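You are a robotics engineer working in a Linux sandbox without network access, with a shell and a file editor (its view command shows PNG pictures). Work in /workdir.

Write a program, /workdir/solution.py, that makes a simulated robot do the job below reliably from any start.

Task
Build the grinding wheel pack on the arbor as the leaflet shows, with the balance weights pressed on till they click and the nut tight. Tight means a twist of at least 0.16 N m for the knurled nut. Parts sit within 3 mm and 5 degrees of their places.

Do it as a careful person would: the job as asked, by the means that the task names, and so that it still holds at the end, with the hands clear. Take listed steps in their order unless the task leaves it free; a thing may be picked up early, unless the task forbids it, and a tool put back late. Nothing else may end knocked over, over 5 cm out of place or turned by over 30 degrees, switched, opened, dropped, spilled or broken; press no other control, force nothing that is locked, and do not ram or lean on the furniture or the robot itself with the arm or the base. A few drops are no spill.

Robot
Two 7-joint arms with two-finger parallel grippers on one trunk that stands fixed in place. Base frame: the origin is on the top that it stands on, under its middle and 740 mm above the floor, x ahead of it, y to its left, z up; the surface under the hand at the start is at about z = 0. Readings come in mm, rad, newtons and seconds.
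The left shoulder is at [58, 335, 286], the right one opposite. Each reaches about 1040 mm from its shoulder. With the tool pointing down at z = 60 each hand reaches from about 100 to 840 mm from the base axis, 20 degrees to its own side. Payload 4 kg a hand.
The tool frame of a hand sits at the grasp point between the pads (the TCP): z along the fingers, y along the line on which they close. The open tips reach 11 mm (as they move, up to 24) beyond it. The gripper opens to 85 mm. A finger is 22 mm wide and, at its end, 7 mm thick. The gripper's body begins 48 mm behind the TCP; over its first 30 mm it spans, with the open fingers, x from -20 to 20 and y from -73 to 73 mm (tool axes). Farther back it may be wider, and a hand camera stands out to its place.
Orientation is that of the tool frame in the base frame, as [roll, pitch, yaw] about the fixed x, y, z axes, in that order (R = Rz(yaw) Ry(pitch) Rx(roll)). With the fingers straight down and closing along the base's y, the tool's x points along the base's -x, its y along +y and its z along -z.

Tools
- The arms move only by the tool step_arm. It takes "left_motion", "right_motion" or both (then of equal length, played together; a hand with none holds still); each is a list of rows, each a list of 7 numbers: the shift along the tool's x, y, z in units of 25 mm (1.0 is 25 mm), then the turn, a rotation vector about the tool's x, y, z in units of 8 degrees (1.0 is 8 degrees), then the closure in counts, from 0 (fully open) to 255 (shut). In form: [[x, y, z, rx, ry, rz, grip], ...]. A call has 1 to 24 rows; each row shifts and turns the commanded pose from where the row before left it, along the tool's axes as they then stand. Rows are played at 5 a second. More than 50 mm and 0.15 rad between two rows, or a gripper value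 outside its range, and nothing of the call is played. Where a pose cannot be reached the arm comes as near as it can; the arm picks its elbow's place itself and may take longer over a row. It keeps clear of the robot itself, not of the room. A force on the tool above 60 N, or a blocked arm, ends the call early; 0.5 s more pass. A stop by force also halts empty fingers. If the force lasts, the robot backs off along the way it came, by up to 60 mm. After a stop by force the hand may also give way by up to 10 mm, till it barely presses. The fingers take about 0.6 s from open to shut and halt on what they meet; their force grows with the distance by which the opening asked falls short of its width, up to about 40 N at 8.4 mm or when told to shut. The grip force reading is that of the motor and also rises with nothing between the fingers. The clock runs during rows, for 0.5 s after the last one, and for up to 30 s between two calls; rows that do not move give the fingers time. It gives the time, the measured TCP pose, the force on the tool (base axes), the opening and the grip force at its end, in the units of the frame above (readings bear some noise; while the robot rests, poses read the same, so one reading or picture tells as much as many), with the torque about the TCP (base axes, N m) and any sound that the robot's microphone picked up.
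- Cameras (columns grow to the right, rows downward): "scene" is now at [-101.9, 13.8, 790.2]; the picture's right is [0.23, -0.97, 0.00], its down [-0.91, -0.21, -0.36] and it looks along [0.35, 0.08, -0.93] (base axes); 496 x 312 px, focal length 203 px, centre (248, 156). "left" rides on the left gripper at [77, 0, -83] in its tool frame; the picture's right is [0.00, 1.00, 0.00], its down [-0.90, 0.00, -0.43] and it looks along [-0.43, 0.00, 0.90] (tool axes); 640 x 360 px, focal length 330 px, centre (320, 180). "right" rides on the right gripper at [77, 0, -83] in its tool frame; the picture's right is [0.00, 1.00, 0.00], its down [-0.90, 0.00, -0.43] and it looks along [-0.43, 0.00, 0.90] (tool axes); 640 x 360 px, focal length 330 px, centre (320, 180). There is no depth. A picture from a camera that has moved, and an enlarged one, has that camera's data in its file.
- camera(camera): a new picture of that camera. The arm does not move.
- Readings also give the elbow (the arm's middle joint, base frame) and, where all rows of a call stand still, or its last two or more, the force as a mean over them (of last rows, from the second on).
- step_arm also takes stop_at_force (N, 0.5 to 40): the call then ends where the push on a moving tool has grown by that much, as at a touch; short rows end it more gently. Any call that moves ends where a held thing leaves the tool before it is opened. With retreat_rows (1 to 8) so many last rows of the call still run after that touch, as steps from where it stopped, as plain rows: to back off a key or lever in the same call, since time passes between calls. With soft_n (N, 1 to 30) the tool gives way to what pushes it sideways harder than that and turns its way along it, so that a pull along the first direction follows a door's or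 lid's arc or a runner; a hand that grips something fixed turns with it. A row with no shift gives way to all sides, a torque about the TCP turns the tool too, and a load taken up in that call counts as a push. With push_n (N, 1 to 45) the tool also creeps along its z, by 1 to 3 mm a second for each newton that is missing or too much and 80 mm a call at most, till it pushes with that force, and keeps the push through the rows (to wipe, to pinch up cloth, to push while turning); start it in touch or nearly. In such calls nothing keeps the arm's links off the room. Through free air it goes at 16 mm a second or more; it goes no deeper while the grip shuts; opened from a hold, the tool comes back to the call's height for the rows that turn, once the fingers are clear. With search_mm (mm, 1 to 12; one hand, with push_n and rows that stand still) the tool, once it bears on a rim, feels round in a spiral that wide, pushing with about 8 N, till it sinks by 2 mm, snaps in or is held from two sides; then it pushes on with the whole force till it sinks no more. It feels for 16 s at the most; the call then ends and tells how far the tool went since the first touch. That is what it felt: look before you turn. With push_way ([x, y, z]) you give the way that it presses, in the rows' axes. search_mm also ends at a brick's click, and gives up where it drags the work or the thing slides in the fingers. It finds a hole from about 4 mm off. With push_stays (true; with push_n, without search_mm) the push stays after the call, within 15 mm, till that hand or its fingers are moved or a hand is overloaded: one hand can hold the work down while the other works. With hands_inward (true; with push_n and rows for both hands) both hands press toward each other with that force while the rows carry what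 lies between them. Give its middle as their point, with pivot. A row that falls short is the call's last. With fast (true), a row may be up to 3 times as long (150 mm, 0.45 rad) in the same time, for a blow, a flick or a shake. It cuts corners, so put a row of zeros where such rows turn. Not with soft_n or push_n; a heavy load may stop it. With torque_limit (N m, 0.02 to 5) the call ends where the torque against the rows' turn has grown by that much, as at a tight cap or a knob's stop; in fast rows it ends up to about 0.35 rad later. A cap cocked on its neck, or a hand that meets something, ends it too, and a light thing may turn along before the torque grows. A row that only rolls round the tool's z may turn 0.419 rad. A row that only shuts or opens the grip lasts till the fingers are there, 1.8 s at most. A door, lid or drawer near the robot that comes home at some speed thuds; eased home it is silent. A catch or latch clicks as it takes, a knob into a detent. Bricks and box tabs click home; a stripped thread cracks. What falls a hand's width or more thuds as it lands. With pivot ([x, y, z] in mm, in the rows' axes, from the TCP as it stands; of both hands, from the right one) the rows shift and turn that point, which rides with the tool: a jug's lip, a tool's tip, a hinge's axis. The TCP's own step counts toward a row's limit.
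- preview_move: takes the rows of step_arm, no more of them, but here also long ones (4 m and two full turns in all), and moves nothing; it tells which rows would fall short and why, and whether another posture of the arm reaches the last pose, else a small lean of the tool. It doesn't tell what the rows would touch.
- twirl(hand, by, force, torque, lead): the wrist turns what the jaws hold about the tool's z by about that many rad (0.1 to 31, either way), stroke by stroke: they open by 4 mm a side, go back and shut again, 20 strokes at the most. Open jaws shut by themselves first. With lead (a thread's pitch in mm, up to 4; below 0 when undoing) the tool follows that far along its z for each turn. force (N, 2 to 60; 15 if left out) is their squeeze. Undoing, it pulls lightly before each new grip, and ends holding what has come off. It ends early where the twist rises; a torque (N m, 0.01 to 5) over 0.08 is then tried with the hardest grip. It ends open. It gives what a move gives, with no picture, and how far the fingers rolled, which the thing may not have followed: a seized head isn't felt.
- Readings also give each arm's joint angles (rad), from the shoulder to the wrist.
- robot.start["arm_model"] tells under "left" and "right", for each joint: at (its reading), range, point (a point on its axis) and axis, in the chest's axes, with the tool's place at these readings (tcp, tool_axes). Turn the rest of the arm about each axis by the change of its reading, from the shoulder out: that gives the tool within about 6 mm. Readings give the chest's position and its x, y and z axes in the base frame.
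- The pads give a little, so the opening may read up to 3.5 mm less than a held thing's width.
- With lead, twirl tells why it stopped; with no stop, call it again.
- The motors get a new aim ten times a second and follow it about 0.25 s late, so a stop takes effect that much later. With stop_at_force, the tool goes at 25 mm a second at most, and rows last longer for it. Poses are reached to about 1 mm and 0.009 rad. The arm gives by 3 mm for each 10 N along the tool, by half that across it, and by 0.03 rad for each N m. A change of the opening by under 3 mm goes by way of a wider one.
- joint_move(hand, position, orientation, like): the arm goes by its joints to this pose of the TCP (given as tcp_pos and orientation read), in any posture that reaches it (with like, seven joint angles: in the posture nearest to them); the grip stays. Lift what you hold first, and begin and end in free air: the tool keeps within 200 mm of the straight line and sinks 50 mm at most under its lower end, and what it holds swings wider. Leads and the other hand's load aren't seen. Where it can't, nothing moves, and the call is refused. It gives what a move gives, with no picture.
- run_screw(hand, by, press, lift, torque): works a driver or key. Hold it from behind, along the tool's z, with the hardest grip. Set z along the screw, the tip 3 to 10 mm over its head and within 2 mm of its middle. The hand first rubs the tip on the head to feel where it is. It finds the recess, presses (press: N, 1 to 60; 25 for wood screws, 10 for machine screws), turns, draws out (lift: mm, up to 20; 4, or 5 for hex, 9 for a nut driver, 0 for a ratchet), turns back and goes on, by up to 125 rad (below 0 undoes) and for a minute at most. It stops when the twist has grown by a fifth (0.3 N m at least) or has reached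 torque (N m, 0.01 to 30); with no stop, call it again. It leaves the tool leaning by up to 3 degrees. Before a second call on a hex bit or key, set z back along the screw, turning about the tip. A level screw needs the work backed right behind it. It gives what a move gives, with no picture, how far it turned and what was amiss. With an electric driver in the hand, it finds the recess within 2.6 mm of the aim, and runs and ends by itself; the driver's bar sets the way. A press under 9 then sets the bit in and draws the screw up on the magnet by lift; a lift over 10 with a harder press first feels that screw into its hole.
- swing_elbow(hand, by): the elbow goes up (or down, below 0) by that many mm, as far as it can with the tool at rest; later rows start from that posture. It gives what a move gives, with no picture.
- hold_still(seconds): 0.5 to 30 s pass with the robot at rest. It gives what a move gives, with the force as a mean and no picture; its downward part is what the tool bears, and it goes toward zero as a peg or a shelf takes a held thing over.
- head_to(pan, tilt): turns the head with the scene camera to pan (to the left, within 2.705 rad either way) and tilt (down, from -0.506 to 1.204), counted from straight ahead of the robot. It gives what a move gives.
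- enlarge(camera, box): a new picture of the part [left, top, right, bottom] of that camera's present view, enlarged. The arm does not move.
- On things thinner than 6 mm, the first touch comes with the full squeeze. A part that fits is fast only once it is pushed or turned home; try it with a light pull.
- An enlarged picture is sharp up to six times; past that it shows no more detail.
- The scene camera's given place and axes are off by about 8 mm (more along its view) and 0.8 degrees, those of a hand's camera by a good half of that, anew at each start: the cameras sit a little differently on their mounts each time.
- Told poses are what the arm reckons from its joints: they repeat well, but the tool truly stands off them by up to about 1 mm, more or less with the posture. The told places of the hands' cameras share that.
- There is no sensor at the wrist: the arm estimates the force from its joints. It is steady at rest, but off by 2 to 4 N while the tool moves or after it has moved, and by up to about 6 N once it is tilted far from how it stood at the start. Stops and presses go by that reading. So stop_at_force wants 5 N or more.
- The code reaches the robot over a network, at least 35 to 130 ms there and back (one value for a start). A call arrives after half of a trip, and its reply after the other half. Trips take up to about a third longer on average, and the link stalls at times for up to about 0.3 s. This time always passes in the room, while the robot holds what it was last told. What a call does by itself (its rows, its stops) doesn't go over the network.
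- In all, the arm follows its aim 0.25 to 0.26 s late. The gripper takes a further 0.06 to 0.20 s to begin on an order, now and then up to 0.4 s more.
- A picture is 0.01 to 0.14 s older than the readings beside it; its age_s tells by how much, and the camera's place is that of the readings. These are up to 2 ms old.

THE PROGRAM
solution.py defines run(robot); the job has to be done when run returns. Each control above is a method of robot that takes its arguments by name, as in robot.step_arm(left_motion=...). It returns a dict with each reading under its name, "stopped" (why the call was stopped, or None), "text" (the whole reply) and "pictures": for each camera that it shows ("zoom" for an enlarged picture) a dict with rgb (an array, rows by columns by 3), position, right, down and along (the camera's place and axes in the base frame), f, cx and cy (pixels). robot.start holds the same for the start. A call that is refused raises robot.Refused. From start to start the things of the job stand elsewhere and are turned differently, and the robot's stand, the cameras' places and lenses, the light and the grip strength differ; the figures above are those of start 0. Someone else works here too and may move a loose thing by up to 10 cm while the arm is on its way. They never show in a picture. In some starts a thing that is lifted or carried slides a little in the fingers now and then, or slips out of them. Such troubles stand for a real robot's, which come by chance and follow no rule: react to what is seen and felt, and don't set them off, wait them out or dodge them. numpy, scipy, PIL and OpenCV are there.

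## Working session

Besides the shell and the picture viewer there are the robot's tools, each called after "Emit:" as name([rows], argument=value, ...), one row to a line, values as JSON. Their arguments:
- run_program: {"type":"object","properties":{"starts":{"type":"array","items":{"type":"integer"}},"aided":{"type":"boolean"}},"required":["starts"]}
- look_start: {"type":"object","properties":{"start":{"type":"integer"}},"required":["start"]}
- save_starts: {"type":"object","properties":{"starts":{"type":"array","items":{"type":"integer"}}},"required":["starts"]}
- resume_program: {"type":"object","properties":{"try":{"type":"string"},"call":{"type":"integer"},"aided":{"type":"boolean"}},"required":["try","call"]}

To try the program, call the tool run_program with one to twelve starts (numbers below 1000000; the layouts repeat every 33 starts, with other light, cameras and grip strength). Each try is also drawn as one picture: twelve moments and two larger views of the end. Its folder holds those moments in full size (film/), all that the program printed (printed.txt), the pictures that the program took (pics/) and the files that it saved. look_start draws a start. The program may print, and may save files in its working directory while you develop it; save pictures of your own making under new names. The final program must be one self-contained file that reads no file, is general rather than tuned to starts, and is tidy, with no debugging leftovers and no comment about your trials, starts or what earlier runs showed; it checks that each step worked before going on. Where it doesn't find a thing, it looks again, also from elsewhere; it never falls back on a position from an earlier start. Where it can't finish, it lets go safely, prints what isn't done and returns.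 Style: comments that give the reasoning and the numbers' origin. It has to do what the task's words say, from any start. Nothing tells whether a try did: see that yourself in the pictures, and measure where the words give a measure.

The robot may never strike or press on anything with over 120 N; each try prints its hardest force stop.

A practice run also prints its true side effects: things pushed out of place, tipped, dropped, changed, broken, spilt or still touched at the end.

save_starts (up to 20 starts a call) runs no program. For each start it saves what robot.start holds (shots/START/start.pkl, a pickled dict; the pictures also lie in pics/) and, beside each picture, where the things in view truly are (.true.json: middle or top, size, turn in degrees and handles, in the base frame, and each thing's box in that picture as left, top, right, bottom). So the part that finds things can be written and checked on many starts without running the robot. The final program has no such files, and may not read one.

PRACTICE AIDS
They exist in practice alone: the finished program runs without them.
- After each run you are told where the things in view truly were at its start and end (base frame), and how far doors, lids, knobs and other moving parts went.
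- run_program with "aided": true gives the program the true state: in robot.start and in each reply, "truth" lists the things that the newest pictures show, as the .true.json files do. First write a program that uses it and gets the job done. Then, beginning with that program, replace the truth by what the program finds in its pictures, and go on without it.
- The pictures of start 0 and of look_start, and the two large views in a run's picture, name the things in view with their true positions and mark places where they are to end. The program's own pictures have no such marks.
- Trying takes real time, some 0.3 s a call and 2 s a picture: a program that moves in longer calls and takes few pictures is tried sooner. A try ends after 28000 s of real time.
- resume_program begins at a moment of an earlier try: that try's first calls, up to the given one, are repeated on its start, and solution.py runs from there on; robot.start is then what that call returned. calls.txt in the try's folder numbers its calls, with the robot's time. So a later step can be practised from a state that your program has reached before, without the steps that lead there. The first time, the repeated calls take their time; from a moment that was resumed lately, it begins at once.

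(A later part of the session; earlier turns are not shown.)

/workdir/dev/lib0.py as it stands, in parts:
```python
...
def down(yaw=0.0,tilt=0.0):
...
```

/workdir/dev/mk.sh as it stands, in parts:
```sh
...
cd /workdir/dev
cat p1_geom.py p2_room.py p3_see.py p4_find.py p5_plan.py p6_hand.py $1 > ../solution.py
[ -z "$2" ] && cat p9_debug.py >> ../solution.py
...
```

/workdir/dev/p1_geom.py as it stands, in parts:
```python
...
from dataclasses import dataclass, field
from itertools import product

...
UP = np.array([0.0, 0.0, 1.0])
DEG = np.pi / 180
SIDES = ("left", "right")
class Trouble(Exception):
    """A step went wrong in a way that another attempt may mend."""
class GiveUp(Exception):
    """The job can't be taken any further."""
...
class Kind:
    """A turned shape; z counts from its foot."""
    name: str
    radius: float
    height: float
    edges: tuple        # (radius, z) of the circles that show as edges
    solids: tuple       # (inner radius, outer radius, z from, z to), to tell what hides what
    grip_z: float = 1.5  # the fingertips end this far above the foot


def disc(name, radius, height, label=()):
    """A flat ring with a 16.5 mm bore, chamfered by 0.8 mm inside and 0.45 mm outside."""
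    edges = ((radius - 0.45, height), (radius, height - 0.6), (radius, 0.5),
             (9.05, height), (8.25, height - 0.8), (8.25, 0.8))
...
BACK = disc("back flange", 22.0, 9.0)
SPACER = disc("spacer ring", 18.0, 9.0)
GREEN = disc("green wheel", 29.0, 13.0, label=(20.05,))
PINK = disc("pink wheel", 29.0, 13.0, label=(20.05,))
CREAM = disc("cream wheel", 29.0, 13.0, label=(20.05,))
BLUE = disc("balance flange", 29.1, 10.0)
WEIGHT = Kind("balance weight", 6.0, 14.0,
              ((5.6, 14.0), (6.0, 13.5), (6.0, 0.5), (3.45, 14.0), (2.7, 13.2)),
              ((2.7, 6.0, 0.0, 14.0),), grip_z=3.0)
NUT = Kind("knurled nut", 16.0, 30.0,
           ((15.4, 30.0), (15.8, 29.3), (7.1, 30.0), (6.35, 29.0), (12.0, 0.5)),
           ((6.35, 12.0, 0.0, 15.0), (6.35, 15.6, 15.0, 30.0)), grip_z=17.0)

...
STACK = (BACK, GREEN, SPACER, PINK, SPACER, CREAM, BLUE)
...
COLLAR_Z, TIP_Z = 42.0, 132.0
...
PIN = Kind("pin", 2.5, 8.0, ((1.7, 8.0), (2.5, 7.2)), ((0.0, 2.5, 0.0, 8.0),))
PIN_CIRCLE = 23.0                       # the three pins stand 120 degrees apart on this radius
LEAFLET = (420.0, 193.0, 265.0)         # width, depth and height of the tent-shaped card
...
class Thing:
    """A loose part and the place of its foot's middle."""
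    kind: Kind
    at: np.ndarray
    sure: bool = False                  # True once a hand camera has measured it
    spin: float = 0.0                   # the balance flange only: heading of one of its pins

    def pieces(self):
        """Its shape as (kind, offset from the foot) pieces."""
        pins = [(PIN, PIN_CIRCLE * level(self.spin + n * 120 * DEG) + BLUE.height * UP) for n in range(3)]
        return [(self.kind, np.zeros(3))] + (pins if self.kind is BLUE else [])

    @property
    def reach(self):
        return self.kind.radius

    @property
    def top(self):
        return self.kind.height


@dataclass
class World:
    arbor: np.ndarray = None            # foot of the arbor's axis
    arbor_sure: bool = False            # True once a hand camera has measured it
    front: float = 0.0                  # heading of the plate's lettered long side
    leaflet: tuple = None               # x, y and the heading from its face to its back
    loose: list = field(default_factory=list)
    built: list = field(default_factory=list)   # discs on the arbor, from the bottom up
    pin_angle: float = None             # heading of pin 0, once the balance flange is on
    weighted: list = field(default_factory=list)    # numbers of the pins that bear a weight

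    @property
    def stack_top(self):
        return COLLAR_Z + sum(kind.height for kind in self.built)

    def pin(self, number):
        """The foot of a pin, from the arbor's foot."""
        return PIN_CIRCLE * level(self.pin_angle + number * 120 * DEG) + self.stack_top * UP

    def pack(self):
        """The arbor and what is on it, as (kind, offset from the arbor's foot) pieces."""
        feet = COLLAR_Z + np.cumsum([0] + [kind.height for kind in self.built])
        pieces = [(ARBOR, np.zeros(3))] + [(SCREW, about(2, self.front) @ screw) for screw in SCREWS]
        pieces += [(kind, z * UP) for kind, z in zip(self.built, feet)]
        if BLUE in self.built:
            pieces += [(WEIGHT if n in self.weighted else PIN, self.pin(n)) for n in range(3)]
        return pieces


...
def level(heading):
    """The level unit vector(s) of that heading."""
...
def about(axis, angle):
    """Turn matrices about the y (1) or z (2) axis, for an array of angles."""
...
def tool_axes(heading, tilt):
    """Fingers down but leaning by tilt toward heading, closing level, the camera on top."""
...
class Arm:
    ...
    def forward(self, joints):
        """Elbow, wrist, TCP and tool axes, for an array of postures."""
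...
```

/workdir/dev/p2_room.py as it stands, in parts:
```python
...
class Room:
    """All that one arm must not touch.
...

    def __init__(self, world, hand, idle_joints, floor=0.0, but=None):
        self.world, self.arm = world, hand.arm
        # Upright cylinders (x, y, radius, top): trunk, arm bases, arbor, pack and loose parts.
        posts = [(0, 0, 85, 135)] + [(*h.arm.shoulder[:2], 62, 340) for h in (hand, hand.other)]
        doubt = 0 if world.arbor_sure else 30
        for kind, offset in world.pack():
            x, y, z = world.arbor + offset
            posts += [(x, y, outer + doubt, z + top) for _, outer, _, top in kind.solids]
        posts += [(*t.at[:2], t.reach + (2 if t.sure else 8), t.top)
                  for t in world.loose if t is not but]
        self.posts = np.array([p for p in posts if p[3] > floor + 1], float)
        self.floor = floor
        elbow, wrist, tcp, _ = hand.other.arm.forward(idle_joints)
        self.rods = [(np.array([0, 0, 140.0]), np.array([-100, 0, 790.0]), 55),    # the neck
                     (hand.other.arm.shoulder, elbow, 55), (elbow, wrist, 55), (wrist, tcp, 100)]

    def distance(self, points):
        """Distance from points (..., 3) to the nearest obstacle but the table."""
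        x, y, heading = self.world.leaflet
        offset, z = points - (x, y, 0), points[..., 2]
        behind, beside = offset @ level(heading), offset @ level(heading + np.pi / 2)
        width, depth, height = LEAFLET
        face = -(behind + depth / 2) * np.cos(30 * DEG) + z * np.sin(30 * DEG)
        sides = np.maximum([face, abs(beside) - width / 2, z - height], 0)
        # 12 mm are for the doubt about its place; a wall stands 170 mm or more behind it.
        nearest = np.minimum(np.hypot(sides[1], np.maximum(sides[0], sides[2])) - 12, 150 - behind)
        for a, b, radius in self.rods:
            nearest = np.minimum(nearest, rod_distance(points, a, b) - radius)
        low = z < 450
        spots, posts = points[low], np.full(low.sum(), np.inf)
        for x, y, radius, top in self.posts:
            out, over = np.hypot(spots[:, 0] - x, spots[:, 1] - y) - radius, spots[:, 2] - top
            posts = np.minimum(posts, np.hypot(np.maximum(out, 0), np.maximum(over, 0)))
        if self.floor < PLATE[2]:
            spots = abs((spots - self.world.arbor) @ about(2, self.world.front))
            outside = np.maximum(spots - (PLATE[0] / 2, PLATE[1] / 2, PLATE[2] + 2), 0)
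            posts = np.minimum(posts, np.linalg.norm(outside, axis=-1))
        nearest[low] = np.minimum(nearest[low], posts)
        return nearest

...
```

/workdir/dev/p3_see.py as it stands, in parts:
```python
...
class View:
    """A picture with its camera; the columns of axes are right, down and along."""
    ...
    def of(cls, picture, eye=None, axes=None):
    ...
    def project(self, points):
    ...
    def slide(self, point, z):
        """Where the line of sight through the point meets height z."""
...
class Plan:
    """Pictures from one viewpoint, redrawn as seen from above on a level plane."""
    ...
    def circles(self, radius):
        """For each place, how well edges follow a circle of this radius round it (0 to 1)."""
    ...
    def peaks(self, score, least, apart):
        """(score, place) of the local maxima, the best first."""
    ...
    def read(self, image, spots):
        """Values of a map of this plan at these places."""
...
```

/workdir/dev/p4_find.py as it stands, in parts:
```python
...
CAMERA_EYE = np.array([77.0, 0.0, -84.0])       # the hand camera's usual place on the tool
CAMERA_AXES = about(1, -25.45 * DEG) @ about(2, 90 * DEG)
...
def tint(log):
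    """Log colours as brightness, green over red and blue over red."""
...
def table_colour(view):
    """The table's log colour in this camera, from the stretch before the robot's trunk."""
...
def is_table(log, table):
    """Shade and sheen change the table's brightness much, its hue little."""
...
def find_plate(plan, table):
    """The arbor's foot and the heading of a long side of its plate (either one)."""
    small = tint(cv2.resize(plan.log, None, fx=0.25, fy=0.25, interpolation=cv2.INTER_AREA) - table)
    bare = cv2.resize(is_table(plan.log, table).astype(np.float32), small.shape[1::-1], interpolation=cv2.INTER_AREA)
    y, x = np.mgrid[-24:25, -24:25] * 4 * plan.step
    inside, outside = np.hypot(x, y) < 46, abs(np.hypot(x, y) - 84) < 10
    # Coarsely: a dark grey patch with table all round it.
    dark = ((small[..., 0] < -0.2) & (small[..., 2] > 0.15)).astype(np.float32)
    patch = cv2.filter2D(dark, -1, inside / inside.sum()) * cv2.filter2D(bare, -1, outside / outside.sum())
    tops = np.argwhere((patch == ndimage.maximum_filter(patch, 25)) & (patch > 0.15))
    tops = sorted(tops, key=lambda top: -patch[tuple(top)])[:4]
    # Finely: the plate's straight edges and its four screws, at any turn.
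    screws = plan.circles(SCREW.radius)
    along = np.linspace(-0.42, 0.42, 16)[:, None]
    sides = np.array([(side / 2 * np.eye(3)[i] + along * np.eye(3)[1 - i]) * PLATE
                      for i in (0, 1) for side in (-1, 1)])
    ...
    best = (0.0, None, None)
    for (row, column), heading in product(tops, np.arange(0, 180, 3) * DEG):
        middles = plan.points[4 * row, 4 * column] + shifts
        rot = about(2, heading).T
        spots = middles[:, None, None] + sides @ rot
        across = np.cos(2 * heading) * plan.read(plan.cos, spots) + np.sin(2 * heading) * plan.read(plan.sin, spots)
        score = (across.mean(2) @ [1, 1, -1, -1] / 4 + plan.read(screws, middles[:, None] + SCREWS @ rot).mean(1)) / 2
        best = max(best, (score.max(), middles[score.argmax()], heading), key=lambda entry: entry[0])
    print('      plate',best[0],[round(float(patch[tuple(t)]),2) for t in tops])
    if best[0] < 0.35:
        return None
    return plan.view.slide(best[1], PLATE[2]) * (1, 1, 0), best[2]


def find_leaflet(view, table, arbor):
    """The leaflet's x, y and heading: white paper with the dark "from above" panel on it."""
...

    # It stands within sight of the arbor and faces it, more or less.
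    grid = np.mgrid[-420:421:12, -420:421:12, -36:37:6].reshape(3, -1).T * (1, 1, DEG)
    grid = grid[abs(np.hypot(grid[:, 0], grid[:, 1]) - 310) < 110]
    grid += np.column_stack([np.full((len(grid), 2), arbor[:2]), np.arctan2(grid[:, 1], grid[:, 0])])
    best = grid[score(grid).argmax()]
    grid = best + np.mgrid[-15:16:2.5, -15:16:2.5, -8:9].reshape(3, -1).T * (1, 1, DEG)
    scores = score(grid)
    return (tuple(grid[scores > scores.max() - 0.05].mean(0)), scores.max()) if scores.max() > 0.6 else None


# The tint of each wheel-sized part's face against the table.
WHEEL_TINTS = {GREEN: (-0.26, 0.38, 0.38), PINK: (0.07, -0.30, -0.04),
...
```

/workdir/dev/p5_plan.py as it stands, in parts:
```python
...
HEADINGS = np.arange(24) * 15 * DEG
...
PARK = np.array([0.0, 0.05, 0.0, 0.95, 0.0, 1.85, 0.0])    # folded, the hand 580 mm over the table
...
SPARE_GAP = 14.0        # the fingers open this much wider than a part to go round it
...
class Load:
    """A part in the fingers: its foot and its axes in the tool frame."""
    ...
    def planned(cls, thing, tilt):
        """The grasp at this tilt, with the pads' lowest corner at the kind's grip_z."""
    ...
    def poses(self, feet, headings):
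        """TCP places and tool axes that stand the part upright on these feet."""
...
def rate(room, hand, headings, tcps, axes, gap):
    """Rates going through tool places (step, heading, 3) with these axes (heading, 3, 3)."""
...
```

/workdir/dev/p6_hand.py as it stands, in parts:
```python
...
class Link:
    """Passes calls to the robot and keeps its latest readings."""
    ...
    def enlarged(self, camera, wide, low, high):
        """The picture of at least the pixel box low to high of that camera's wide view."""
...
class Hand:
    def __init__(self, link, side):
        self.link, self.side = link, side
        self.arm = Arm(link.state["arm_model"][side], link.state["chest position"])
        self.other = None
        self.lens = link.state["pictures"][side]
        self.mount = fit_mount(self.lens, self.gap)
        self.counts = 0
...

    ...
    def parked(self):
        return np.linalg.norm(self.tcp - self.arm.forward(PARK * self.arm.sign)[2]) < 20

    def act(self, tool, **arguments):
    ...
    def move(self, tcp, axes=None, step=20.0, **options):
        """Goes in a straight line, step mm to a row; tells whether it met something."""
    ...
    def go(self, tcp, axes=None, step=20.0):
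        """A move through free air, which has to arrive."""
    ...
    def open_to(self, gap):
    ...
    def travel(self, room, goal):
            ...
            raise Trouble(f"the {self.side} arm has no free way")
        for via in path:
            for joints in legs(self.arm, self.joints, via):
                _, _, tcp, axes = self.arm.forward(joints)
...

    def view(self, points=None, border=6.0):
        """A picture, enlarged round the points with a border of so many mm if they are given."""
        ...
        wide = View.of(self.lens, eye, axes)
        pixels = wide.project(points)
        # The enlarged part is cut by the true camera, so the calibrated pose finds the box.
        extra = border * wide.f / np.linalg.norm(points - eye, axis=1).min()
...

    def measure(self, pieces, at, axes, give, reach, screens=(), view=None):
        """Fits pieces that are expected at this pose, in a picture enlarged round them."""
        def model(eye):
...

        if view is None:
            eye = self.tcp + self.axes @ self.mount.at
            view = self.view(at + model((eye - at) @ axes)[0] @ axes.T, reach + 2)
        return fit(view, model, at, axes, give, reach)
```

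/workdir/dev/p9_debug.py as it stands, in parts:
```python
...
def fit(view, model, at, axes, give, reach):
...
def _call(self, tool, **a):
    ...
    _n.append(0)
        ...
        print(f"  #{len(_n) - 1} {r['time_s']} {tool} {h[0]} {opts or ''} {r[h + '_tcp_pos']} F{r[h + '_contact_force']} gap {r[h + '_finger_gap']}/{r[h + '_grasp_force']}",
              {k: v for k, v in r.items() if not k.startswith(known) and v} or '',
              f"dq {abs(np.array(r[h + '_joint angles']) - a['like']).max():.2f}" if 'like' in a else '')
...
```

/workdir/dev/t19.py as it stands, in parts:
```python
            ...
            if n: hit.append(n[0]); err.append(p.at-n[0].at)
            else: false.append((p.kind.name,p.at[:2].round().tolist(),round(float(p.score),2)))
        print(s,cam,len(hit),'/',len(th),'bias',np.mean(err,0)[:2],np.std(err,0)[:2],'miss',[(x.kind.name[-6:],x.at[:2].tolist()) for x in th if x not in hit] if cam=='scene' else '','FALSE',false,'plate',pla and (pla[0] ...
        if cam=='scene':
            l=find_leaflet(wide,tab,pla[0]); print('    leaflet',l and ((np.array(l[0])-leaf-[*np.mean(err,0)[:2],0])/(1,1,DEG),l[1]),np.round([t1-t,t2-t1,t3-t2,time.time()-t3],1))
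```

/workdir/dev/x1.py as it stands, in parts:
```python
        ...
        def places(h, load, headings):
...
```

View /workdir/pics/m.png

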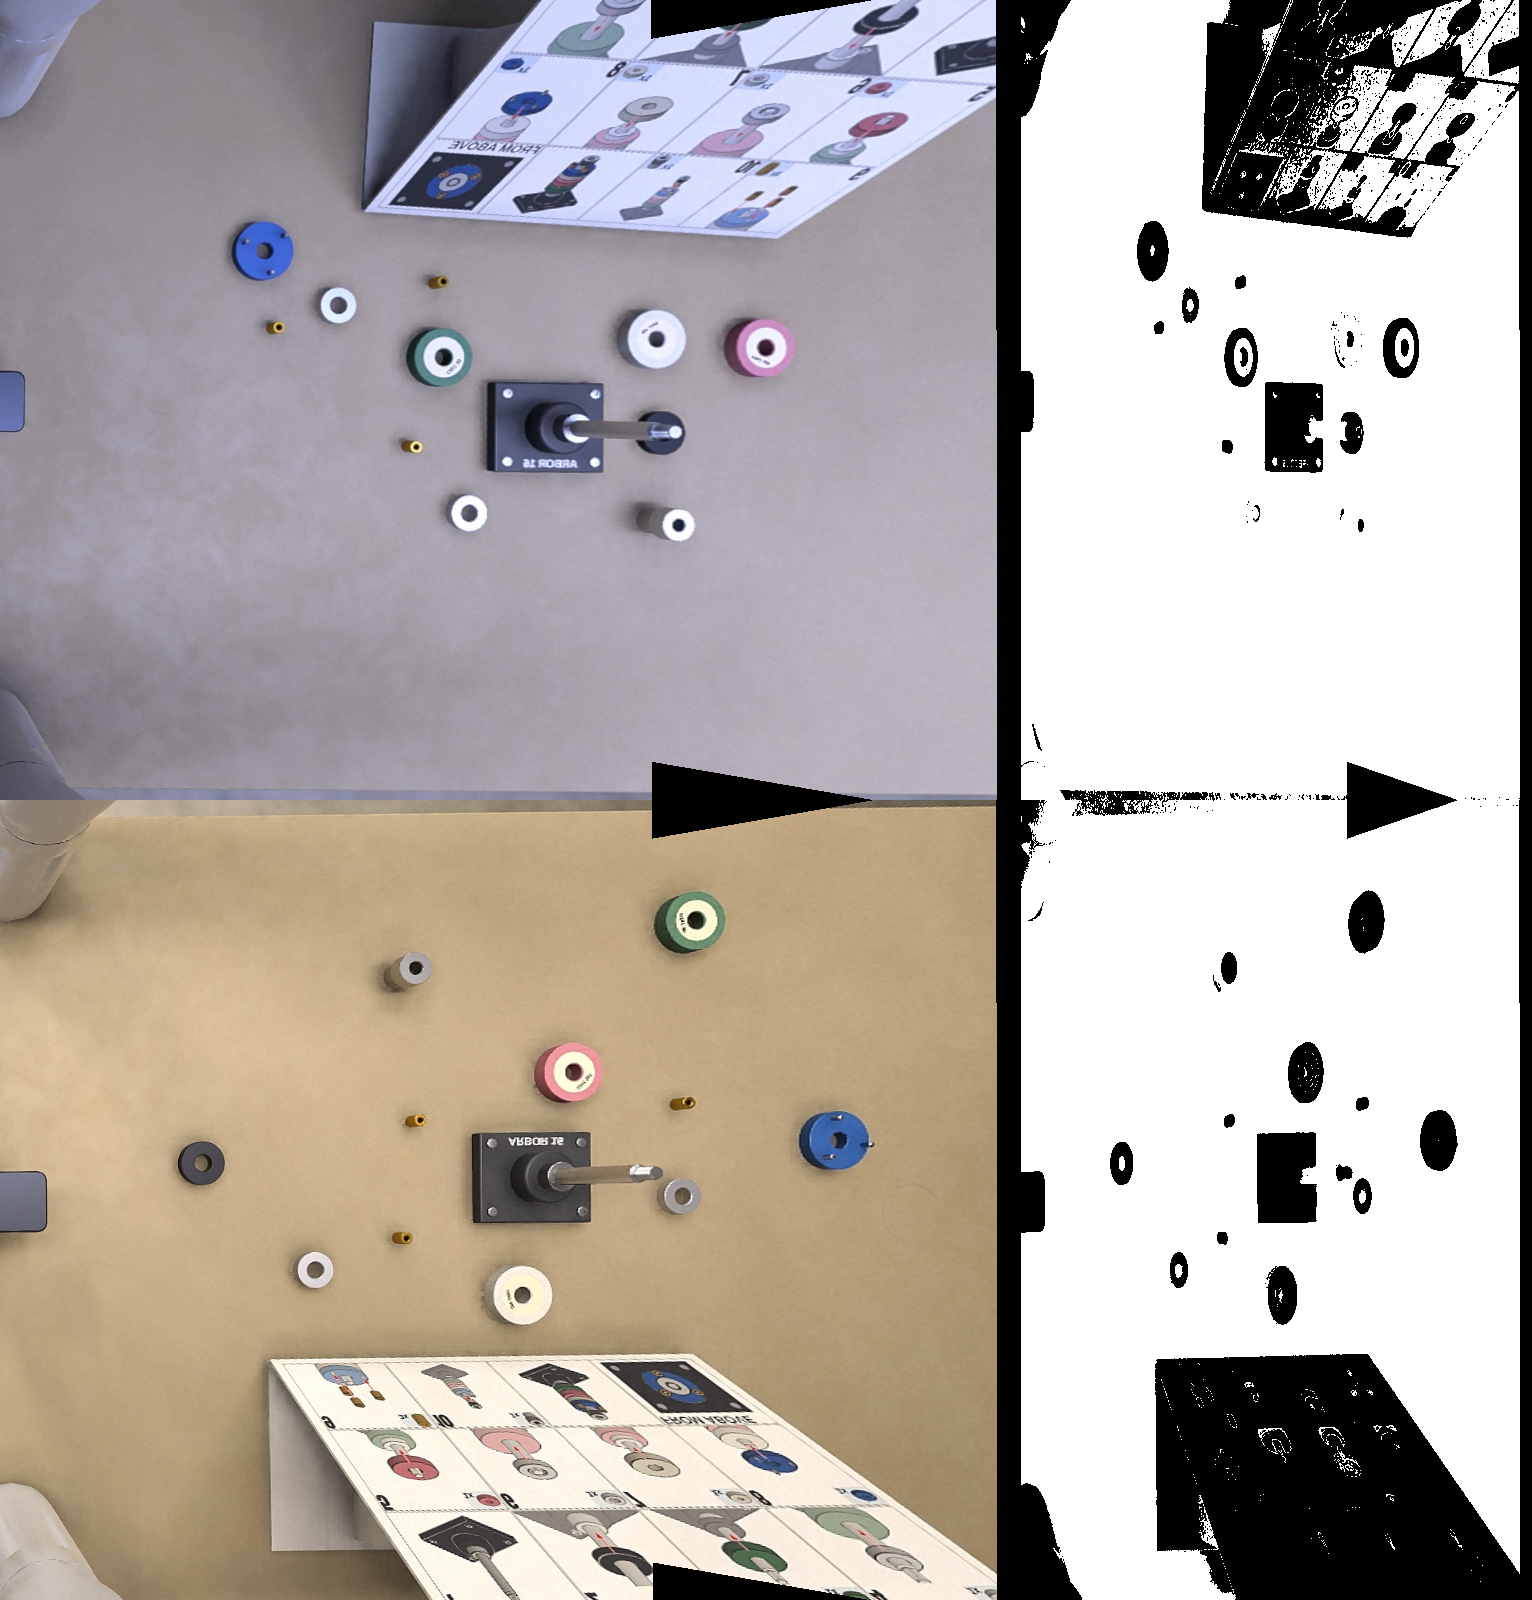

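```bash
cd /workdir/dev; python3 - <<'E'
s=open('p4_find.py').read()
s=s.replace("    print('      plate',best[0],[round(float(patch[tuple(t)]),2) for t in tops])\n","")
s=s.replace("dark = ((small[..., 0] < -0.2) & (small[..., 2] > 0.15)).astype(np.float32)","dark = ((abs(small[..., 0] + 1.0) < 0.8) & (small[..., 2] > 0.15)).astype(np.float32)")
s=s.replace("if best[0] < 0.35:","if best[0] < 0.45:")
s=s.replace("(tuple(grid[scores > scores.max() - 0.05].mean(0)), scores.max()) if scores.max() > 0.6 else None","tuple(grid[scores > scores.max() - 0.05].mean(0)) if scores.max() > 1.0 else None")
a=s.index("# The tint of each wheel-sized")
s=s[:a]+'''def by_colour(shape, face):
    """The kind of a part of that shape whose face has this tint against the table, or None."""
    bright, green, blue = face
    if shape is GREEN:      # the wheels and the balance flange are of one size
        rules = ((BLUE, blue > 0.55 and blue - green > 0.25), (GREEN, green > 0.22),
                 (PINK, green < -0.14), (CREAM, bright > 0.1 and blue > -0.15))
        return next((kind for kind, holds in rules if holds), None)
    grey = abs(green - 0.08) < 0.17 and -0.15 < blue < 0.8      # a glare is clipped and loses its hue
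    holds = {BACK: grey and bright < -0.3, SPACER: grey and bright > -0.45, NUT: grey, WEIGHT: blue < -0.15}
    return shape if holds[shape] else None


def find_parts(plan, table):
    """The parts that stand upright on the table in this plan."""
    found = []
    for shape, outer, bore, least in ((GREEN, 28.7, 8.8, 0.45), (BACK, 21.7, 8.8, 0.5), (SPACER, 17.7, 8.8, 0.6),
                                      (NUT, 15.7, 6.8, 0.6), (WEIGHT, 5.8, 3.0, 0.45)):
        # The top face is nearer to the camera than the plan's plane, so it looks larger.
        scale = (plan.view.eye[2] - plan.points[0, 0, 2]) / (plan.view.eye[2] - shape.height)
        outer, bore = outer * scale, bore * scale
        for score, place in plan.peaks(np.sqrt(plan.circles(outer) * plan.circles(bore)), least, outer):
            round_it = plan.ring(place, outer + 8, outer + 16)
            bare = is_table(round_it, table)
            if bare.mean() < 0.4:
                continue
            ground = np.median(round_it[bare], axis=0)
            rim = bore + (outer - bore) * np.array([0.65, 0.85] if shape is GREEN else [0.3, 0.8])
            face, hole = (tint(np.median(plan.ring(place, *radii), axis=0) - ground) for radii in (rim, (0, bore / 2)))
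            kind = by_colour(shape, face)
            if kind is None or (kind is WEIGHT and hole[0] > -0.4):
                continue
            # A wheel's label passes for a small ring too; the nut's deep bore is darker than a ring's.
            score += 0.2 if shape is GREEN else 0.1 * np.clip(-hole[0] - 0.7, -1, 1) if kind is NUT else 0
            found.append((score, Thing(kind, plan.view.slide(place, kind.height) * (1, 1, 0))))
    parts = []
    for _, thing in sorted(found, key=lambda entry: -entry[0]):
        if not any(thing.overlaps(other, 8) for other in parts):
            parts.append(thing)
    return parts


def find_pins(view, foot):
    """The heading of a pin of the balance flange that stands on this foot."""
    plan = Plan([view], foot, 30, foot[2] + BLUE.height + PIN.height, 0.25)
    angles = np.arange(360) * DEG
    ring = plan.read(plan.circles(1.7) + plan.circles(2.5), foot + PIN_CIRCLE * level(angles))
    return angles[ring.reshape(3, 120).sum(0).argmax()]
'''
open('p4_find.py','w').write(s)
s=open('p1_geom.py').read()
s=s.replace('''    def pieces(self):''','''    def overlaps(self, other, margin):
        return np.linalg.norm((self.at - other.at)[:2]) < self.reach + other.reach + margin

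    def pieces(self):''')
s=s.replace('''    def pin(self, number):''','''    def leaflet_distance(self, points):
        """The card's face leans back by 30 degrees; all behind it counts as card."""
        x, y, heading = self.leaflet
        width, depth, height = LEAFLET
        behind, beside, z = np.moveaxis((points - (x, y, 0)) @ about(2, heading), -1, 0)
        face = z * np.sin(30 * DEG) - (behind + depth / 2) * np.cos(30 * DEG)
        return np.hypot((abs(beside) - width / 2).clip(0), np.maximum(face, z - height).clip(0))

    def pin(self, number):''')
s=s.replace("    arbor_sure: bool = False            # True once a hand camera has measured it\n","    doubt: float = 30.0                 # how far that may be off\n")
s=s.replace("    sure: bool = False                  # True once a hand camera has measured it\n","    doubt: float = 12.0                 # how far that may be off\n")
open('p1_geom.py','w').write(s)
s=open('p2_room.py').read()
s=s.replace("        doubt = 0 if world.arbor_sure else 30\n","").replace("outer + doubt","outer + world.doubt").replace("t.reach + (2 if t.sure else 8)","t.reach + t.doubt")
a=s.index("        x, y, heading = self.world.leaflet"); b=s.index("        for a, b, radius in self.rods")
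s=s[:a]+'''        nearest = np.minimum(self.world.leaflet_distance(points) - 12,     # the doubt about its place
                             self.wall - points @ self.to_wall)
'''+s[b:]
s=s.replace("low = z < 450","low = points[..., 2] < 450")
s=s.replace("        self.floor = floor\n","""        self.floor = floor
        # The bench stands against a wall, a good 150 mm behind the leaflet and clear of the arms.
        self.to_wall = -level(world.front)
        self.wall = max(self.to_wall[:2] @ world.leaflet[:2] + 150,
                        *(self.to_wall @ h.arm.shoulder + 115 for h in (hand, hand.other)))
""")
s=s.replace("def __init__(self, world, hand, idle_joints, floor=0.0, but=None):","def __init__(self, world, hand, floor=0.0, but=None, idle_joints=None):")
s=s.replace("        elbow, wrist, tcp, _ = hand.other.arm.forward(idle_joints)\n","        elbow, wrist, tcp, _ = hand.other.arm.forward(hand.other.home if idle_joints is None else idle_joints)\n")
open('p2_room.py','w').write(s)
s=open('p6_hand.py').read()
s=s.replace("        self.other = None\n","        self.home = PARK * self.arm.sign\n        self.other = None\n").replace("self.arm.forward(PARK * self.arm.sign)[2]","self.arm.forward(self.home)[2]")
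s=s.replace('''        for via in path:
''','''        self.follow(path)

    def follow(self, path):
        for via in path:
''')
a=s.index("    def view(self"); b=s.index("    def measure(")
s=s[:a]+'''    @property
    def camera_pose(self):
        """From the TCP and the measured mount: the told place is off by several mm."""
        return self.tcp + self.axes @ self.mount.at, self.axes @ self.mount.axes

    def view(self, points=None, border=6.0):
        """A picture, enlarged round the points with a border of so many mm if they are given."""
        eye, axes = self.camera_pose
        if points is None:
            return View.of(self.link("camera", camera=self.side)["pictures"][self.side], eye, axes)
        wide = View.of(self.lens, eye, axes)
        pixels = wide.project(points)
        extra = border * wide.f / np.linalg.norm(points - eye, axis=1).min()
        return View.of(self.link.enlarged(self.side, wide, pixels.min(0) - extra, pixels.max(0) + extra), eye, axes)

'''+s[b:]
s=s.replace('''            eye = self.tcp + self.axes @ self.mount.at
            view = self.view(at + model((eye - at) @ axes)[0] @ axes.T, reach + 2)
        return fit(view, model, at, axes, give, reach)''','''            view = self.view(at + model((self.camera_pose[0] - at) @ axes)[0] @ axes.T, reach + 2)
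        found = fit(view, model, at, axes, give, reach)
        # A long search treats the shape as flat, so a short one from its result has to follow.
        return found if reach < 8 else fit(view, model, found.at * (1, 1, 0) + at * UP, axes, give, 4.0)''')
open('p6_hand.py','w').write(s)
s=open('t19.py').read()
s=s.replace(",round(float(p.score),2)","").replace("l and ((np.array(l[0])-leaf-[*np.mean(err,0)[:2],0])/(1,1,DEG),l[1])","l and ((np.array(l)-leaf-[*np.mean(err,0)[:2],0])/(1,1,DEG))")
open('t19.py','w').write(s)
E
python3 t19.py | cut -c1-220 | grep -v "FALSE \[\] plate None"
cat > p7_job.py <<'E'


# ---------------------------------------------------------------------------------------
# The job
# ---------------------------------------------------------------------------------------

# Tilts of the grasp and what they cost.  At 35 degrees the palm passes the shaft and the
# camera looks straight down the bore; twirl needs the fingers along the nut's axis.
DISC_TILTS = {35 * DEG: 0.0, 45 * DEG: 0.8, 25 * DEG: 0.8, 0.0: 1.5, 55 * DEG: 2.5}
TILTS = {WEIGHT: {0.0: 0.0}, NUT: {0.0: 0.0}}
STILL = 1e-6    # the give of a freedom that a fit is not to use


@dataclass
class Seat:
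    """Where a part belongs: its foot from the arbor's foot, and where its way down begins."""
    kind: Kind
    offset: np.ndarray
    entry: float


class Job:
    def __init__(self, robot):
        self.link = Link(robot)
        self.hands = left, right = [Hand(self.link, side) for side in SIDES]
        left.other, right.other = right, left
        self.world = World()
        self.table = {}                 # the table's colour in each camera
        self.head_error = np.zeros(3)   # what the head camera's places have to be shifted by

    # -- Moving about -------------------------------------------------------------------

    def travel(self, hand, joints):
        self.park(hand.other)
        hand.travel(Room(self.world, hand), joints)

    def park(self, hand):
        if not hand.parked:
            hand.travel(Room(self.world, hand, idle_joints=hand.other.joints), hand.home)

    # -- Looking ------------------------------------------------------------------------

    def note(self, things, eye, doubt):
        """Enters what a camera at eye has found; a surer sighting replaces a less sure one."""
        world, seen = self.world, []
        for thing in things:
            sight = np.linspace(thing.at + thing.top * UP, eye, 150)
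            from_axis = np.linalg.norm((sight - world.arbor)[:, :2], axis=1)
            if (world.leaflet_distance(sight).min() == 0 or from_axis[0] < 45
                    or (world.built and from_axis[sight[:, 2] < world.stack_top + 20].min() < 25)):
                continue    # a drawing on the leaflet, or a part of the pack
            thing.doubt = doubt
            twins = [known for known in world.loose if known.overlaps(thing, known.doubt + doubt)]
            if all(known.doubt >= doubt for known in twins):
                world.loose = [known for known in world.loose if known not in twins] + [thing]
                seen.append(thing)
        return seen

    def scan(self, hand=None):
        """Maps the table in enlarged tiles, from a hand's camera or the head's."""
        world, camera = self.world, hand.side if hand else "scene"
        pose = hand.camera_pose if hand else ()
        wide = View.of(self.link("camera", camera=camera)["pictures"][camera], *pose)
        if camera not in self.table:
            self.table[camera] = table_colour(wide)
        table, middle, half = self.table[camera], (520, 0), (560, 720)
        rough = Plan([wide], middle, half, 0.0, 20.0)
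        n = 3 if hand else 5        # either way about one pixel to the millimetre
        size = wide.size / n
        boxes = np.unique(wide.project(rough.points[is_table(rough.log, table) & rough.seen]) // size, axis=0)
        tiles = [View.of(self.link.enlarged(camera, wide, box * size - 2, (box + 1) * size + 2), *pose)
                 for box in boxes]
        plan = Plan(tiles or [wide], middle, half, 10.0, 1.0)
        if world.arbor is None:
            world.arbor, world.front = find_plate(plan, table) or (None, 0.0)
        if world.arbor is not None and world.leaflet is None:
            world.leaflet = find_leaflet(wide, table, world.arbor)
        if world.leaflet is not None:
            # The plate's lettered side is the one that faces away from the leaflet.
            world.front += np.pi * (np.cos(world.front - world.leaflet[2]) > 0)
            parts = find_parts(plan, table)
            for thing in parts if hand is None else ():
                thing.at += self.head_error
            self.note(parts, wide.eye, 8.0 if hand else 12.0)

    def survey(self):
        """Parks the arms out of the view, then finds arbor, leaflet and parts."""
        world = self.world
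        for hand in self.hands:
            hand.go(hand.tcp + 75 * UP)     # well over the leaflet, wherever it stands
            hand.follow([hand.home])
        for pan, hand in ((0.0, None), (0.0, self.hands[0]), (0.0, self.hands[1]), (0.5, None), (-0.5, None)):
            if world.leaflet is None:
                self.link("head_to", pan=pan, tilt=1.02)
                self.scan(hand)
        if world.leaflet is None:
            raise GiveUp("the arbor and its leaflet were not found")
        # The hand cameras are measured in, the head's is not: the arbor ties its map to theirs.
        fits = [hand.measure(world.pack(), world.arbor, np.eye(3), [20, 20, 1, 0.003, 0.003, 0.03], 40)
                for hand in self.hands]
        fits = [found for found in fits if found.support > 0.5]
        if fits:
            self.head_error = (np.mean([found.at for found in fits], 0) - world.arbor) * (1, 1, 0)
            world.arbor, world.doubt = world.arbor + self.head_error, 6.0
            world.front += np.mean([np.arctan2(found.axes[1, 0], found.axes[0, 0]) for found in fits])
            world.leaflet = tuple(world.leaflet + self.head_error)
            for thing in world.loose:
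                thing.at += self.head_error

    def look_at(self, spot, turned=0.0):
        """Maps the table from 380 mm over a spot; tells whether a hand could get there."""
        best = (np.inf, None, None)
        for hand, tilt in product(self.hands, (25 * DEG, 50 * DEG)):
            axes = tool_axes(HEADINGS, tilt)
            tcp = spot - axes @ (CAMERA_EYE + 380 * CAMERA_AXES[:, 2])
            options = rate(Room(self.world, hand), hand, HEADINGS, np.stack([tcp, tcp]), axes, 85.0)
            options.cost += tilt + 2 * hand.parked + 3 * np.cos(HEADINGS - turned)
            best = min(best, (options.cost.min(), hand, options.best()[1]), key=lambda entry: entry[0])
        if best[1] is not None:
            self.travel(best[1], best[2])
            self.scan(best[1])

    def find(self, kind, near=None):
        """The known loose parts of a kind; if there is none, looks from ever more places."""
        def from_parked(hand):
            for arm in self.hands:
                self.park(arm)
            self.scan(hand)

        arbor = self.world.arbor
        looks = [] if near is None else [partial(self.look_at, near)]
        looks += [partial(from_parked, hand) for hand in (*self.hands, None)]
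        looks += [partial(self.look_at, arbor + 170 * level(heading), heading) for heading in np.arange(4) * 90 * DEG]
        looks += [partial(self.look_at, np.array([150.0, y, 0.0])) for y in (-480, -160, 160, 480)]
        for look in [lambda: None, *looks]:
            look()
            things = [thing for thing in self.world.loose if thing.kind is kind]
            if things:
                return things
        raise GiveUp(f"no {kind.name} is to be seen")

    def measure_loose(self, hand, thing, reach):
        """Measures a part on the table closely; tells whether it is there."""
        view = hand.view(thing.at + thing.reach * level(HEADINGS) + [[[0, 0, 0]], [[0, 0, thing.top]]], reach + 2)
        found = hand.measure([(thing.kind, np.zeros(3))], thing.at, np.eye(3),
                             [reach, reach, 1, 0.002, 0.002, STILL], reach, view=view)
        if found.support < thing.kind.support:
            return False
        thing.at, thing.doubt = found.at * (1, 1, 0), 2.0
        if thing.kind is BLUE:
            thing.spin = find_pins(view, found.at)
        return True

    def measure_load(self, hand):
        """Measures how the part sits in the fingers now; it may have slid or turned."""
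        load, kind = hand.load, hand.load.thing.kind
        found = hand.measure(load.thing.pieces(), hand.foot, hand.axes @ load.axes,
                             [3, 1, 2, 0.01, 0.08, 0.1 if kind is BLUE else STILL], 7)
        if found.support < kind.support:
            raise Trouble(f"the {kind.name} does not sit in the fingers as it should")
        load.at, load.axes = (found.at - hand.tcp) @ hand.axes, hand.axes.T @ found.axes

    def measure_pack(self, hand):
        """The pack's pose as this hand sees it now, which shares the errors of its own place."""
        world = self.world
        screens = [(hand.load.thing.kind, hand.foot - world.arbor)] if hand.load else []
        found = hand.measure(world.pack(), world.arbor, np.eye(3),
                             [world.doubt + 2, world.doubt + 2, 1, 0.003, 0.003, 0.03], world.doubt + 4, screens)
        if found.support < 0.4:
            raise Trouble("the pack does not look as it should")
        world.arbor, world.doubt = found.at * (1, 1, 0), 0.0
        return found

    # -- Choosing hand and grasp --------------------------------------------------------

    def table_options(self, hand, load, foot, headings=HEADINGS):
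        """Picking up or setting down at foot: from a view of it, over it, then down."""
        tcp, axes = load.poses(foot, headings)
        tcps = np.stack([tcp - 60 * axes[..., 2] + 25 * UP, tcp + 25 * UP, tcp])
        return rate(Room(self.world, hand, but=load.thing), hand, headings, tcps, axes, load.gap + SPARE_GAP)

    def seat_options(self, hand, load, seat, headings=HEADINGS):
        """Seating: from a view of the seat past the part, over the seat, then down."""
        foot = self.world.arbor + seat.offset
        aside = foot * (1, 1, 0) + (TIP_Z + 14) * UP - (load.gap / 2 + 26) * level(headings)
        feet = np.stack(np.broadcast_arrays(aside, foot * (1, 1, 0) + seat.entry * UP, foot))
        return rate(Room(self.world, hand, floor=foot[2]), hand, headings, *load.poses(feet, headings),
                    load.gap + SPARE_GAP)

    def direct_plans(self, thing, seat):
        """(cost, hand, load, pick options) for each grasp that takes the part to its seat."""
        for hand, (tilt, extra) in product(self.hands, TILTS.get(thing.kind, DISC_TILTS).items()):
            load = Load.planned(thing, tilt)
            picks = self.table_options(hand, load, thing.at)
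            if np.isfinite(picks.cost.min()):
                seating = self.seat_options(hand, load, seat).cost
                if thing.kind is BLUE:
                    # Its pins have to end at set headings, so pick and seating go in pairs.
                    shift = round((self.world.front - thing.spin) / HEADINGS[1])
                    picks.cost += np.tile(np.roll(seating, -shift).reshape(3, -1).min(0), 3)
                else:
                    picks.cost += seating.min()
                yield picks.cost.min() + extra + 1.0 * (hand.parked and not hand.other.parked), hand, load, picks

    def plan(self, things, seat):
        """Hand, load, pick options and, where no one grasp will do, a spot to regrasp at."""
        plans = [plan for thing in things for plan in self.direct_plans(thing, seat) if plan[0] < 40]
        if plans:
            return *min(plans, key=lambda plan: plan[0])[1:], None
        plans = []
        for thing, hand, (tilt, extra) in product(things, self.hands, DISC_TILTS.items()):
            load = Load.planned(thing, tilt)
            picks = self.table_options(hand, load, thing.at)
            plans.append((picks.cost.min() + extra, hand, load, picks))
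        for _, hand, load, picks in sorted((plan for plan in plans if plan[0] < np.inf), key=lambda plan: plan[0]):
            room = Room(self.world, hand, but=load.thing)
            spots = np.vstack([self.world.arbor + radius * level(HEADINGS) for radius in (125, 160)])
            spots = spots[room.distance(spots) > load.gap / 2 + 35]
            for spot in sorted(spots, key=lambda spot: np.linalg.norm(spot - load.thing.at)):
                stand_in = Thing(load.thing.kind, spot)
                if (self.table_options(hand, load, spot).cost.min() < 12
                        and any(plan[0] < 20 for plan in self.direct_plans(stand_in, seat))):
                    return hand, load, picks, spot
        raise GiveUp(f"no hand can take the {seat.kind.name} to its place")

    # -- Handling -----------------------------------------------------------------------

    def inspect(self, hand, thing):
        """Looks at a part and its neighbours from near by; the part as now known, or None."""
        wide = hand.view()
        self.world.loose.remove(thing)
        seen = self.note(find_parts(Plan([wide], thing.at, 150, 10.0, 1.0), self.table[hand.side]), wide.eye, 3.0)
        same = [other for other in seen if other.kind is thing.kind and other.overlaps(thing, 25)]
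        if same:
            thing.at, thing.doubt = same[0].at, same[0].doubt
            self.world.loose.remove(same[0])
        elif any(other.overlaps(thing, 0) for other in seen):
            return False
        if not self.measure_loose(hand, thing, thing.doubt + 3):
            return False
        self.world.loose.append(thing)
        return True

    def pick(self, hand, load, heading):
        """From the view of the part to holding it 70 mm up."""
        thing = load.thing
        tcp, axes = load.poses(thing.at, heading)
        hand.go(tcp + (thing.top + 14) * UP, axes)
        for _ in range(3):
            blocked = hand.move(tcp, stop_at_force=8) and hand.tcp[2] > tcp[2] + 2
            # A last look, as the part may be moved while the hand is on its way.
            if not self.measure_loose(hand, thing, 6.0) or blocked:
                raise Trouble(f"the {thing.kind.name} is not between the fingers")
            tcp, _ = load.poses(thing.at, heading)
            if np.linalg.norm((tcp - hand.tcp)[:2]) < 2.0:
                break
        hand.open_to(load.gap - 9)      # 8.4 mm short of the width gives the full 40 N
        if abs(hand.gap - load.gap + 1) > 2.8:
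            raise Trouble(f"the fingers did not close on the {thing.kind.name}")
        hand.load = load
        load.at = (thing.at - hand.tcp) @ hand.axes
        thing.spin -= heading           # from here on it counts from the load's own x axis
        self.world.loose.remove(thing)
        hand.go(hand.tcp + 70 * UP)
        self.measure_load(hand)

    def let_go(self, hand, height):
        """Opens the fingers and lifts their tips to that height."""
        load, foot = hand.load, hand.foot
        hand.load = None
        hand.open_to(load.gap + SPARE_GAP)
        hand.go(hand.tcp + (height - foot[2]) * UP)

    def set_down(self, hand, spot):
        load = hand.load
        heading, joints = self.table_options(hand, load, spot).best()
        self.travel(hand, joints)
        self.measure_load(hand)
        hand.go(*load.poses(spot + 25 * UP, heading))
        hand.move(hand.tcp - (hand.foot[2] + 4) * UP, stop_at_force=8)
        self.world.loose.append(Thing(load.thing.kind, hand.foot * (1, 1, 0), 3.0, load.thing.spin + heading))
        self.let_go(hand, 70)

    def fetch(self, seat):
        """Gets a part for the seat into a hand that can seat it."""
        near = self.missed
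        for _ in range(8):
            holder = next((hand for hand in self.hands if hand.load), None)
            if holder:
                return holder
            hand, load, picks, spot = self.plan(self.find(seat.kind, near), seat)
            thing, (heading, joints) = load.thing, picks.best()
            near = self.missed = thing.at
            if abs(joints - hand.joints).max() > 0.02:
                self.travel(hand, joints)
            hand.open_to(load.gap + SPARE_GAP)
            if not self.inspect(hand, thing):
                continue
            # What the close look has shown may call for another grasp.
            still_good = self.table_options(hand, load, thing.at, np.array([heading])).cost[0] < 20
            if still_good and thing.kind is BLUE and spot is None:
                ends = self.world.front - thing.spin + heading + np.arange(3) * 120 * DEG
                still_good = self.seat_options(hand, load, seat, ends).cost.min() < 20
            if still_good or np.linalg.norm(thing.at - near) < 2.5 and thing.kind is not BLUE:
                self.pick(hand, load, heading)
                if spot is not None:
                    self.set_down(hand, spot)
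        raise Trouble(f"the {seat.kind.name} could not be picked up")

    def line_up(self, hand, seat):
        """Brings the held part over its seat; gives the seat's place as this hand sees it."""
        load, headings = hand.load, HEADINGS
        if seat.kind is BLUE:
            # The leaflet's view from above has one pin toward the plate's lettered side.
            headings = self.world.front - load.thing.spin + np.arange(3) * 120 * DEG
        options = self.seat_options(hand, load, seat, headings)
        if options.cost.min() == np.inf:
            raise Trouble(f"the {seat.kind.name} can't be seated as it is held")
        heading, joints = options.best()
        self.travel(hand, joints)
        self.measure_load(hand)
        pack = self.measure_pack(hand)
        over = pack.at + pack.axes @ (seat.offset * (1, 1, 0) + 120 * UP)
        over[2] = seat.entry
        hand.go(*load.poses(over * (1, 1, 0) + (TIP_Z + 8) * UP, heading))
        for _ in range(4):
            self.measure_load(hand)
            lean = np.linalg.norm((hand.axes @ load.axes)[:2, 2])
            if np.linalg.norm((hand.foot - over)[:2]) < 0.7 and lean < 1.2 * DEG:
                break
            hand.go(*load.poses(over, heading))
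        return over * (1, 1, 0) + seat.offset[2] * UP, heading

    # -- The leaflet's steps ------------------------------------------------------------

    def put_disc(self, kind):
        world = self.world
        seat = Seat(kind, world.stack_top * UP, TIP_Z + 5)
        hand = self.fetch(seat)
        thing = hand.load.thing
        foot, heading = self.line_up(hand, seat)
        hand.move(hand.tcp + (foot[2] - 4 - hand.foot[2]) * UP, stop_at_force=10)
        if abs(hand.foot[2] - foot[2]) > 2.5:
            raise Trouble(f"the {kind.name} stopped {hand.foot[2] - foot[2]:.0f} mm over its place")
        world.built.append(kind)
        if kind is BLUE:
            world.pin_angle = heading + thing.spin
        self.let_go(hand, TIP_Z + 30)

    def put_weight(self, pin):
        world = self.world
        seat = Seat(WEIGHT, world.pin(pin), world.stack_top + PIN.height + 5)
        hand = self.fetch(seat)
        foot, _ = self.line_up(hand, seat)
        for force in (6, 10, 15, 22, 30, 40):
            hand.move(hand.tcp + (foot[2] - 14 - hand.foot[2]) * UP, stop_at_force=force)
            print("   press", force, hand.foot - foot, self.link.state["text"].split("head pan")[1][20:])
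            if "click" in self.link.state["text"]:
                break
        self.measure_load(hand)
        print("   after", hand.foot - foot)
        world.weighted.append(pin)
        self.let_go(hand, TIP_Z + 30)

    def put_nut(self):
        world = self.world
        seat = Seat(NUT, world.stack_top * UP, TIP_Z + 5)
        hand = self.fetch(seat)
        foot, _ = self.line_up(hand, seat)
        hand.move(hand.tcp + (foot[2] - 4 - hand.foot[2]) * UP, stop_at_force=6)
        print("   touch", hand.foot - foot)
        load, hand.load = hand.load, None
        for i in range(5):
            r = hand.act("twirl", hand=hand.side, by=20, lead=1.75, force=15, torque=0.22)
            print("   twirl", hand.tcp + hand.axes @ load.at - foot, r["text"].split("head pan")[1][20:], hand.joints)
            hand.measure([(NUT, np.zeros(3))], hand.tcp + hand.axes @ load.at, np.eye(3), [2, 2, 3, .02, .02, STILL], 6)
            if "twist" in r["text"] and hand.tcp[2] + (hand.axes @ load.at)[2] - foot[2] < 2:
                break
        hand.open_to(load.gap + SPARE_GAP)
        hand.go(hand.tcp + 60 * UP)

    def back_off(self):
        """After trouble: empty fingers open a little, and any low hand rises straight up."""
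        for hand in self.hands:
            if hand.load is None and hand.gap < 60 and not hand.parked:
                hand.open_to(hand.gap + SPARE_GAP)
            near_arbor = np.linalg.norm((hand.tcp - self.world.arbor)[:2]) < 90
            rise = (TIP_Z + 50 if near_arbor else 100) - hand.tcp[2]
            if rise > 0:
                hand.move(hand.tcp + rise * UP, step=10.0)

    def attempt(self, step, *arguments):
        self.missed = None
        for _ in range(6):
            try:
                return step(*arguments)
            except Trouble as trouble:
                print(f"Trying again: {trouble}.")
                self.back_off()
        raise GiveUp("a step failed six times")

    def build(self):
        self.survey()
        print(self.world)
        for hand in self.hands:
            self.table[hand.side] = table_colour(hand.view())
        for kind in STACK:
            print(kind.name)
            self.attempt(self.put_disc, kind)
        for pin in range(3):
            print("weight")
            self.attempt(self.put_weight, pin)
        print("nut")
        self.attempt(self.put_nut)
        for hand in self.hands:
            self.park(hand)


def run(robot):
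    Job(robot).build()
E
python3 - <<'E'
s=open('/workdir/dev/p1_geom.py').read()
s=s.replace("from itertools import product","from functools import partial\nfrom itertools import product")
s=s.replace("    grip_z: float = 1.5  # the fingertips end this far above the foot\n","    grip_z: float = 1.5     # the fingertips end this far above the foot\n    support: float = 0.5    # the least share of its edges that a fit has to find\n\n    def __repr__(self):\n        return self.name\n")
s=s.replace("(6.35, 15.6, 15.0, 30.0)), grip_z=17.0)","(6.35, 15.6, 15.0, 30.0)), grip_z=17.0, support=0.3)")
open('/workdir/dev/p1_geom.py','w').write(s)
s=open('/workdir/dev/p6_hand.py').read()
s=s.replace("        pixels = wide.project(points)\n","        points = points.reshape(-1, 3)\n        pixels = wide.project(points)\n")
open('/workdir/dev/p6_hand.py','w').write(s)
s=open('/workdir/dev/p9_debug.py').read()
s=s.replace("{k: v for k, v in r.items() if not k.startswith(known) and v} or ''","{k: str(v)[:70] for k, v in r.items() if not k.startswith(known + ('stopped in',)) and v} or ''")
open('/workdir/dev/p9_debug.py','w').write(s)
E
./mk.sh p7_job.py
```

```text
1 scene 10 / 11 bias [-11.51   6.42] [1.8  1.88] miss [('flange', [738.0, 24.0])] FALSE [('balance weight', [910.0, -268.0]), ('balance weight', [956.0, -281.0])] plate (array([608.24,  27.43]), 90)
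    leaflet [-0.58  0.68 -0.1 ] [2.  1.2 0.6 0.1]
10 scene 11 / 11 bias [-13.55   0.85] [6.73 3.69] miss [] FALSE [] plate (array([567.85, -19.45]), 90)
    leaflet [ 1.97 -7.8   0.15] [1.8 1.1 0.5 0.1]
13 scene 11 / 11 bias [ -7.41 -23.89] [4.06 0.92] miss [] FALSE [] plate (array([474.08, -42.89]), 90)
    leaflet [-7.51 -3.62  0.5 ] [1.7 1.1 0.5 0.1]
13 left 4 / 11 bias [-4.88 -6.65] [0.57 1.59] miss  FALSE [] plate (array([476.03, -26.45]), 90)
13 right 6 / 11 bias [4.88 2.16] [0.32 0.31] miss  FALSE [] plate (array([485.49, -17.44]), 90)
14 scene 11 / 11 bias [-10.3   -7.43] [1.06 0.61] miss [] FALSE [] plate (array([ 220.23, -187.03]), 0)
    leaflet [-2.86  5.49 -0.03] [1.8 1.1 0.5 0.1]
14 right 7 / 11 bias [ 2.53 -1.14] [0.44 0.57] miss  FALSE [] plate (array([ 233.25, -180.94]), 0)
15 scene 11 / 11 bias [13.23 -3.65] [1.71 1.7 ] miss [] FALSE [] plate (array([593.78, -23.44]), 90)
    leaflet [ 6.67  1.21 -0.63] [1.9 1.1 0.5 0.1]
20 scene 11 / 11 bias [10.99  1.37] [2.01 2.  ] miss [] FALSE [] plate (array([ 292.04, -180.04]), 0)
    leaflet [ 4.11 -1.46  0.61] [1.8 1.1 0.5 0.1]
20 right 6 / 11 bias [-2.71 -0.23] [0.55 0.55] miss  FALSE [] plate (array([ 277.11, -178.95]), 0)
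25 scene 11 / 11 bias [11.97 -1.71] [1.17 1.99] miss [] FALSE [] plate (array([ 241.17, -182.04]), 0)
    leaflet [ 1.58 -1.66  0.87] [1.7 1.1 0.5 0.1]
25 right 8 / 11 bias [-1.31  1.71] [0.49 0.42] miss  FALSE [] plate (array([ 228.26, -178.46]), 0)
4 scene 11 / 11 bias [ -3.45 -10.9 ] [2.09 3.58] miss [] FALSE [] plate (array([277.58, -92.27]), 0)
    leaflet [ 4.25 -3.98  0.48] [1.6 0.9 0.5 0.1]
4 right 5 / 11 bias [-5.4 -3.2] [1.86 3.57] miss  FALSE [] plate (array([273.12, -81.74]), 0)
5 scene 9 / 11 bias [-9.06  4.18] [1.85 2.34] miss [('weight', [177.0, -426.0]), ('weight', [204.0, -500.0])] FALSE [] plate (array([ 272.09, -275.3 ]), 0)
    leaflet [-4.1   5.77  0.83] [1.9 1.1 0.6 0.1]
5 right 9 / 11 bias [0.14 1.87] [0.65 0.55] miss  FALSE [] plate (array([ 279.59, -278.66]), 0)
8 scene 11 / 11 bias [ -9.85 -16.88] [1.15 1.43] miss [] FALSE [] plate (array([471.09, -36.91]), 90)
    leaflet [-2.22  2.64  0.02] [1.6 1.1 0.5 0.1]
8 left 5 / 11 bias [-3.55  6.36] [1.02 4.01] miss  FALSE [] plate (array([476.52, -15.47]), 90)
8 right 8 / 11 bias [ 3.31 -1.7 ] [0.72 1.53] miss  FALSE [] plate (array([482.52, -21.92]), 90)
```

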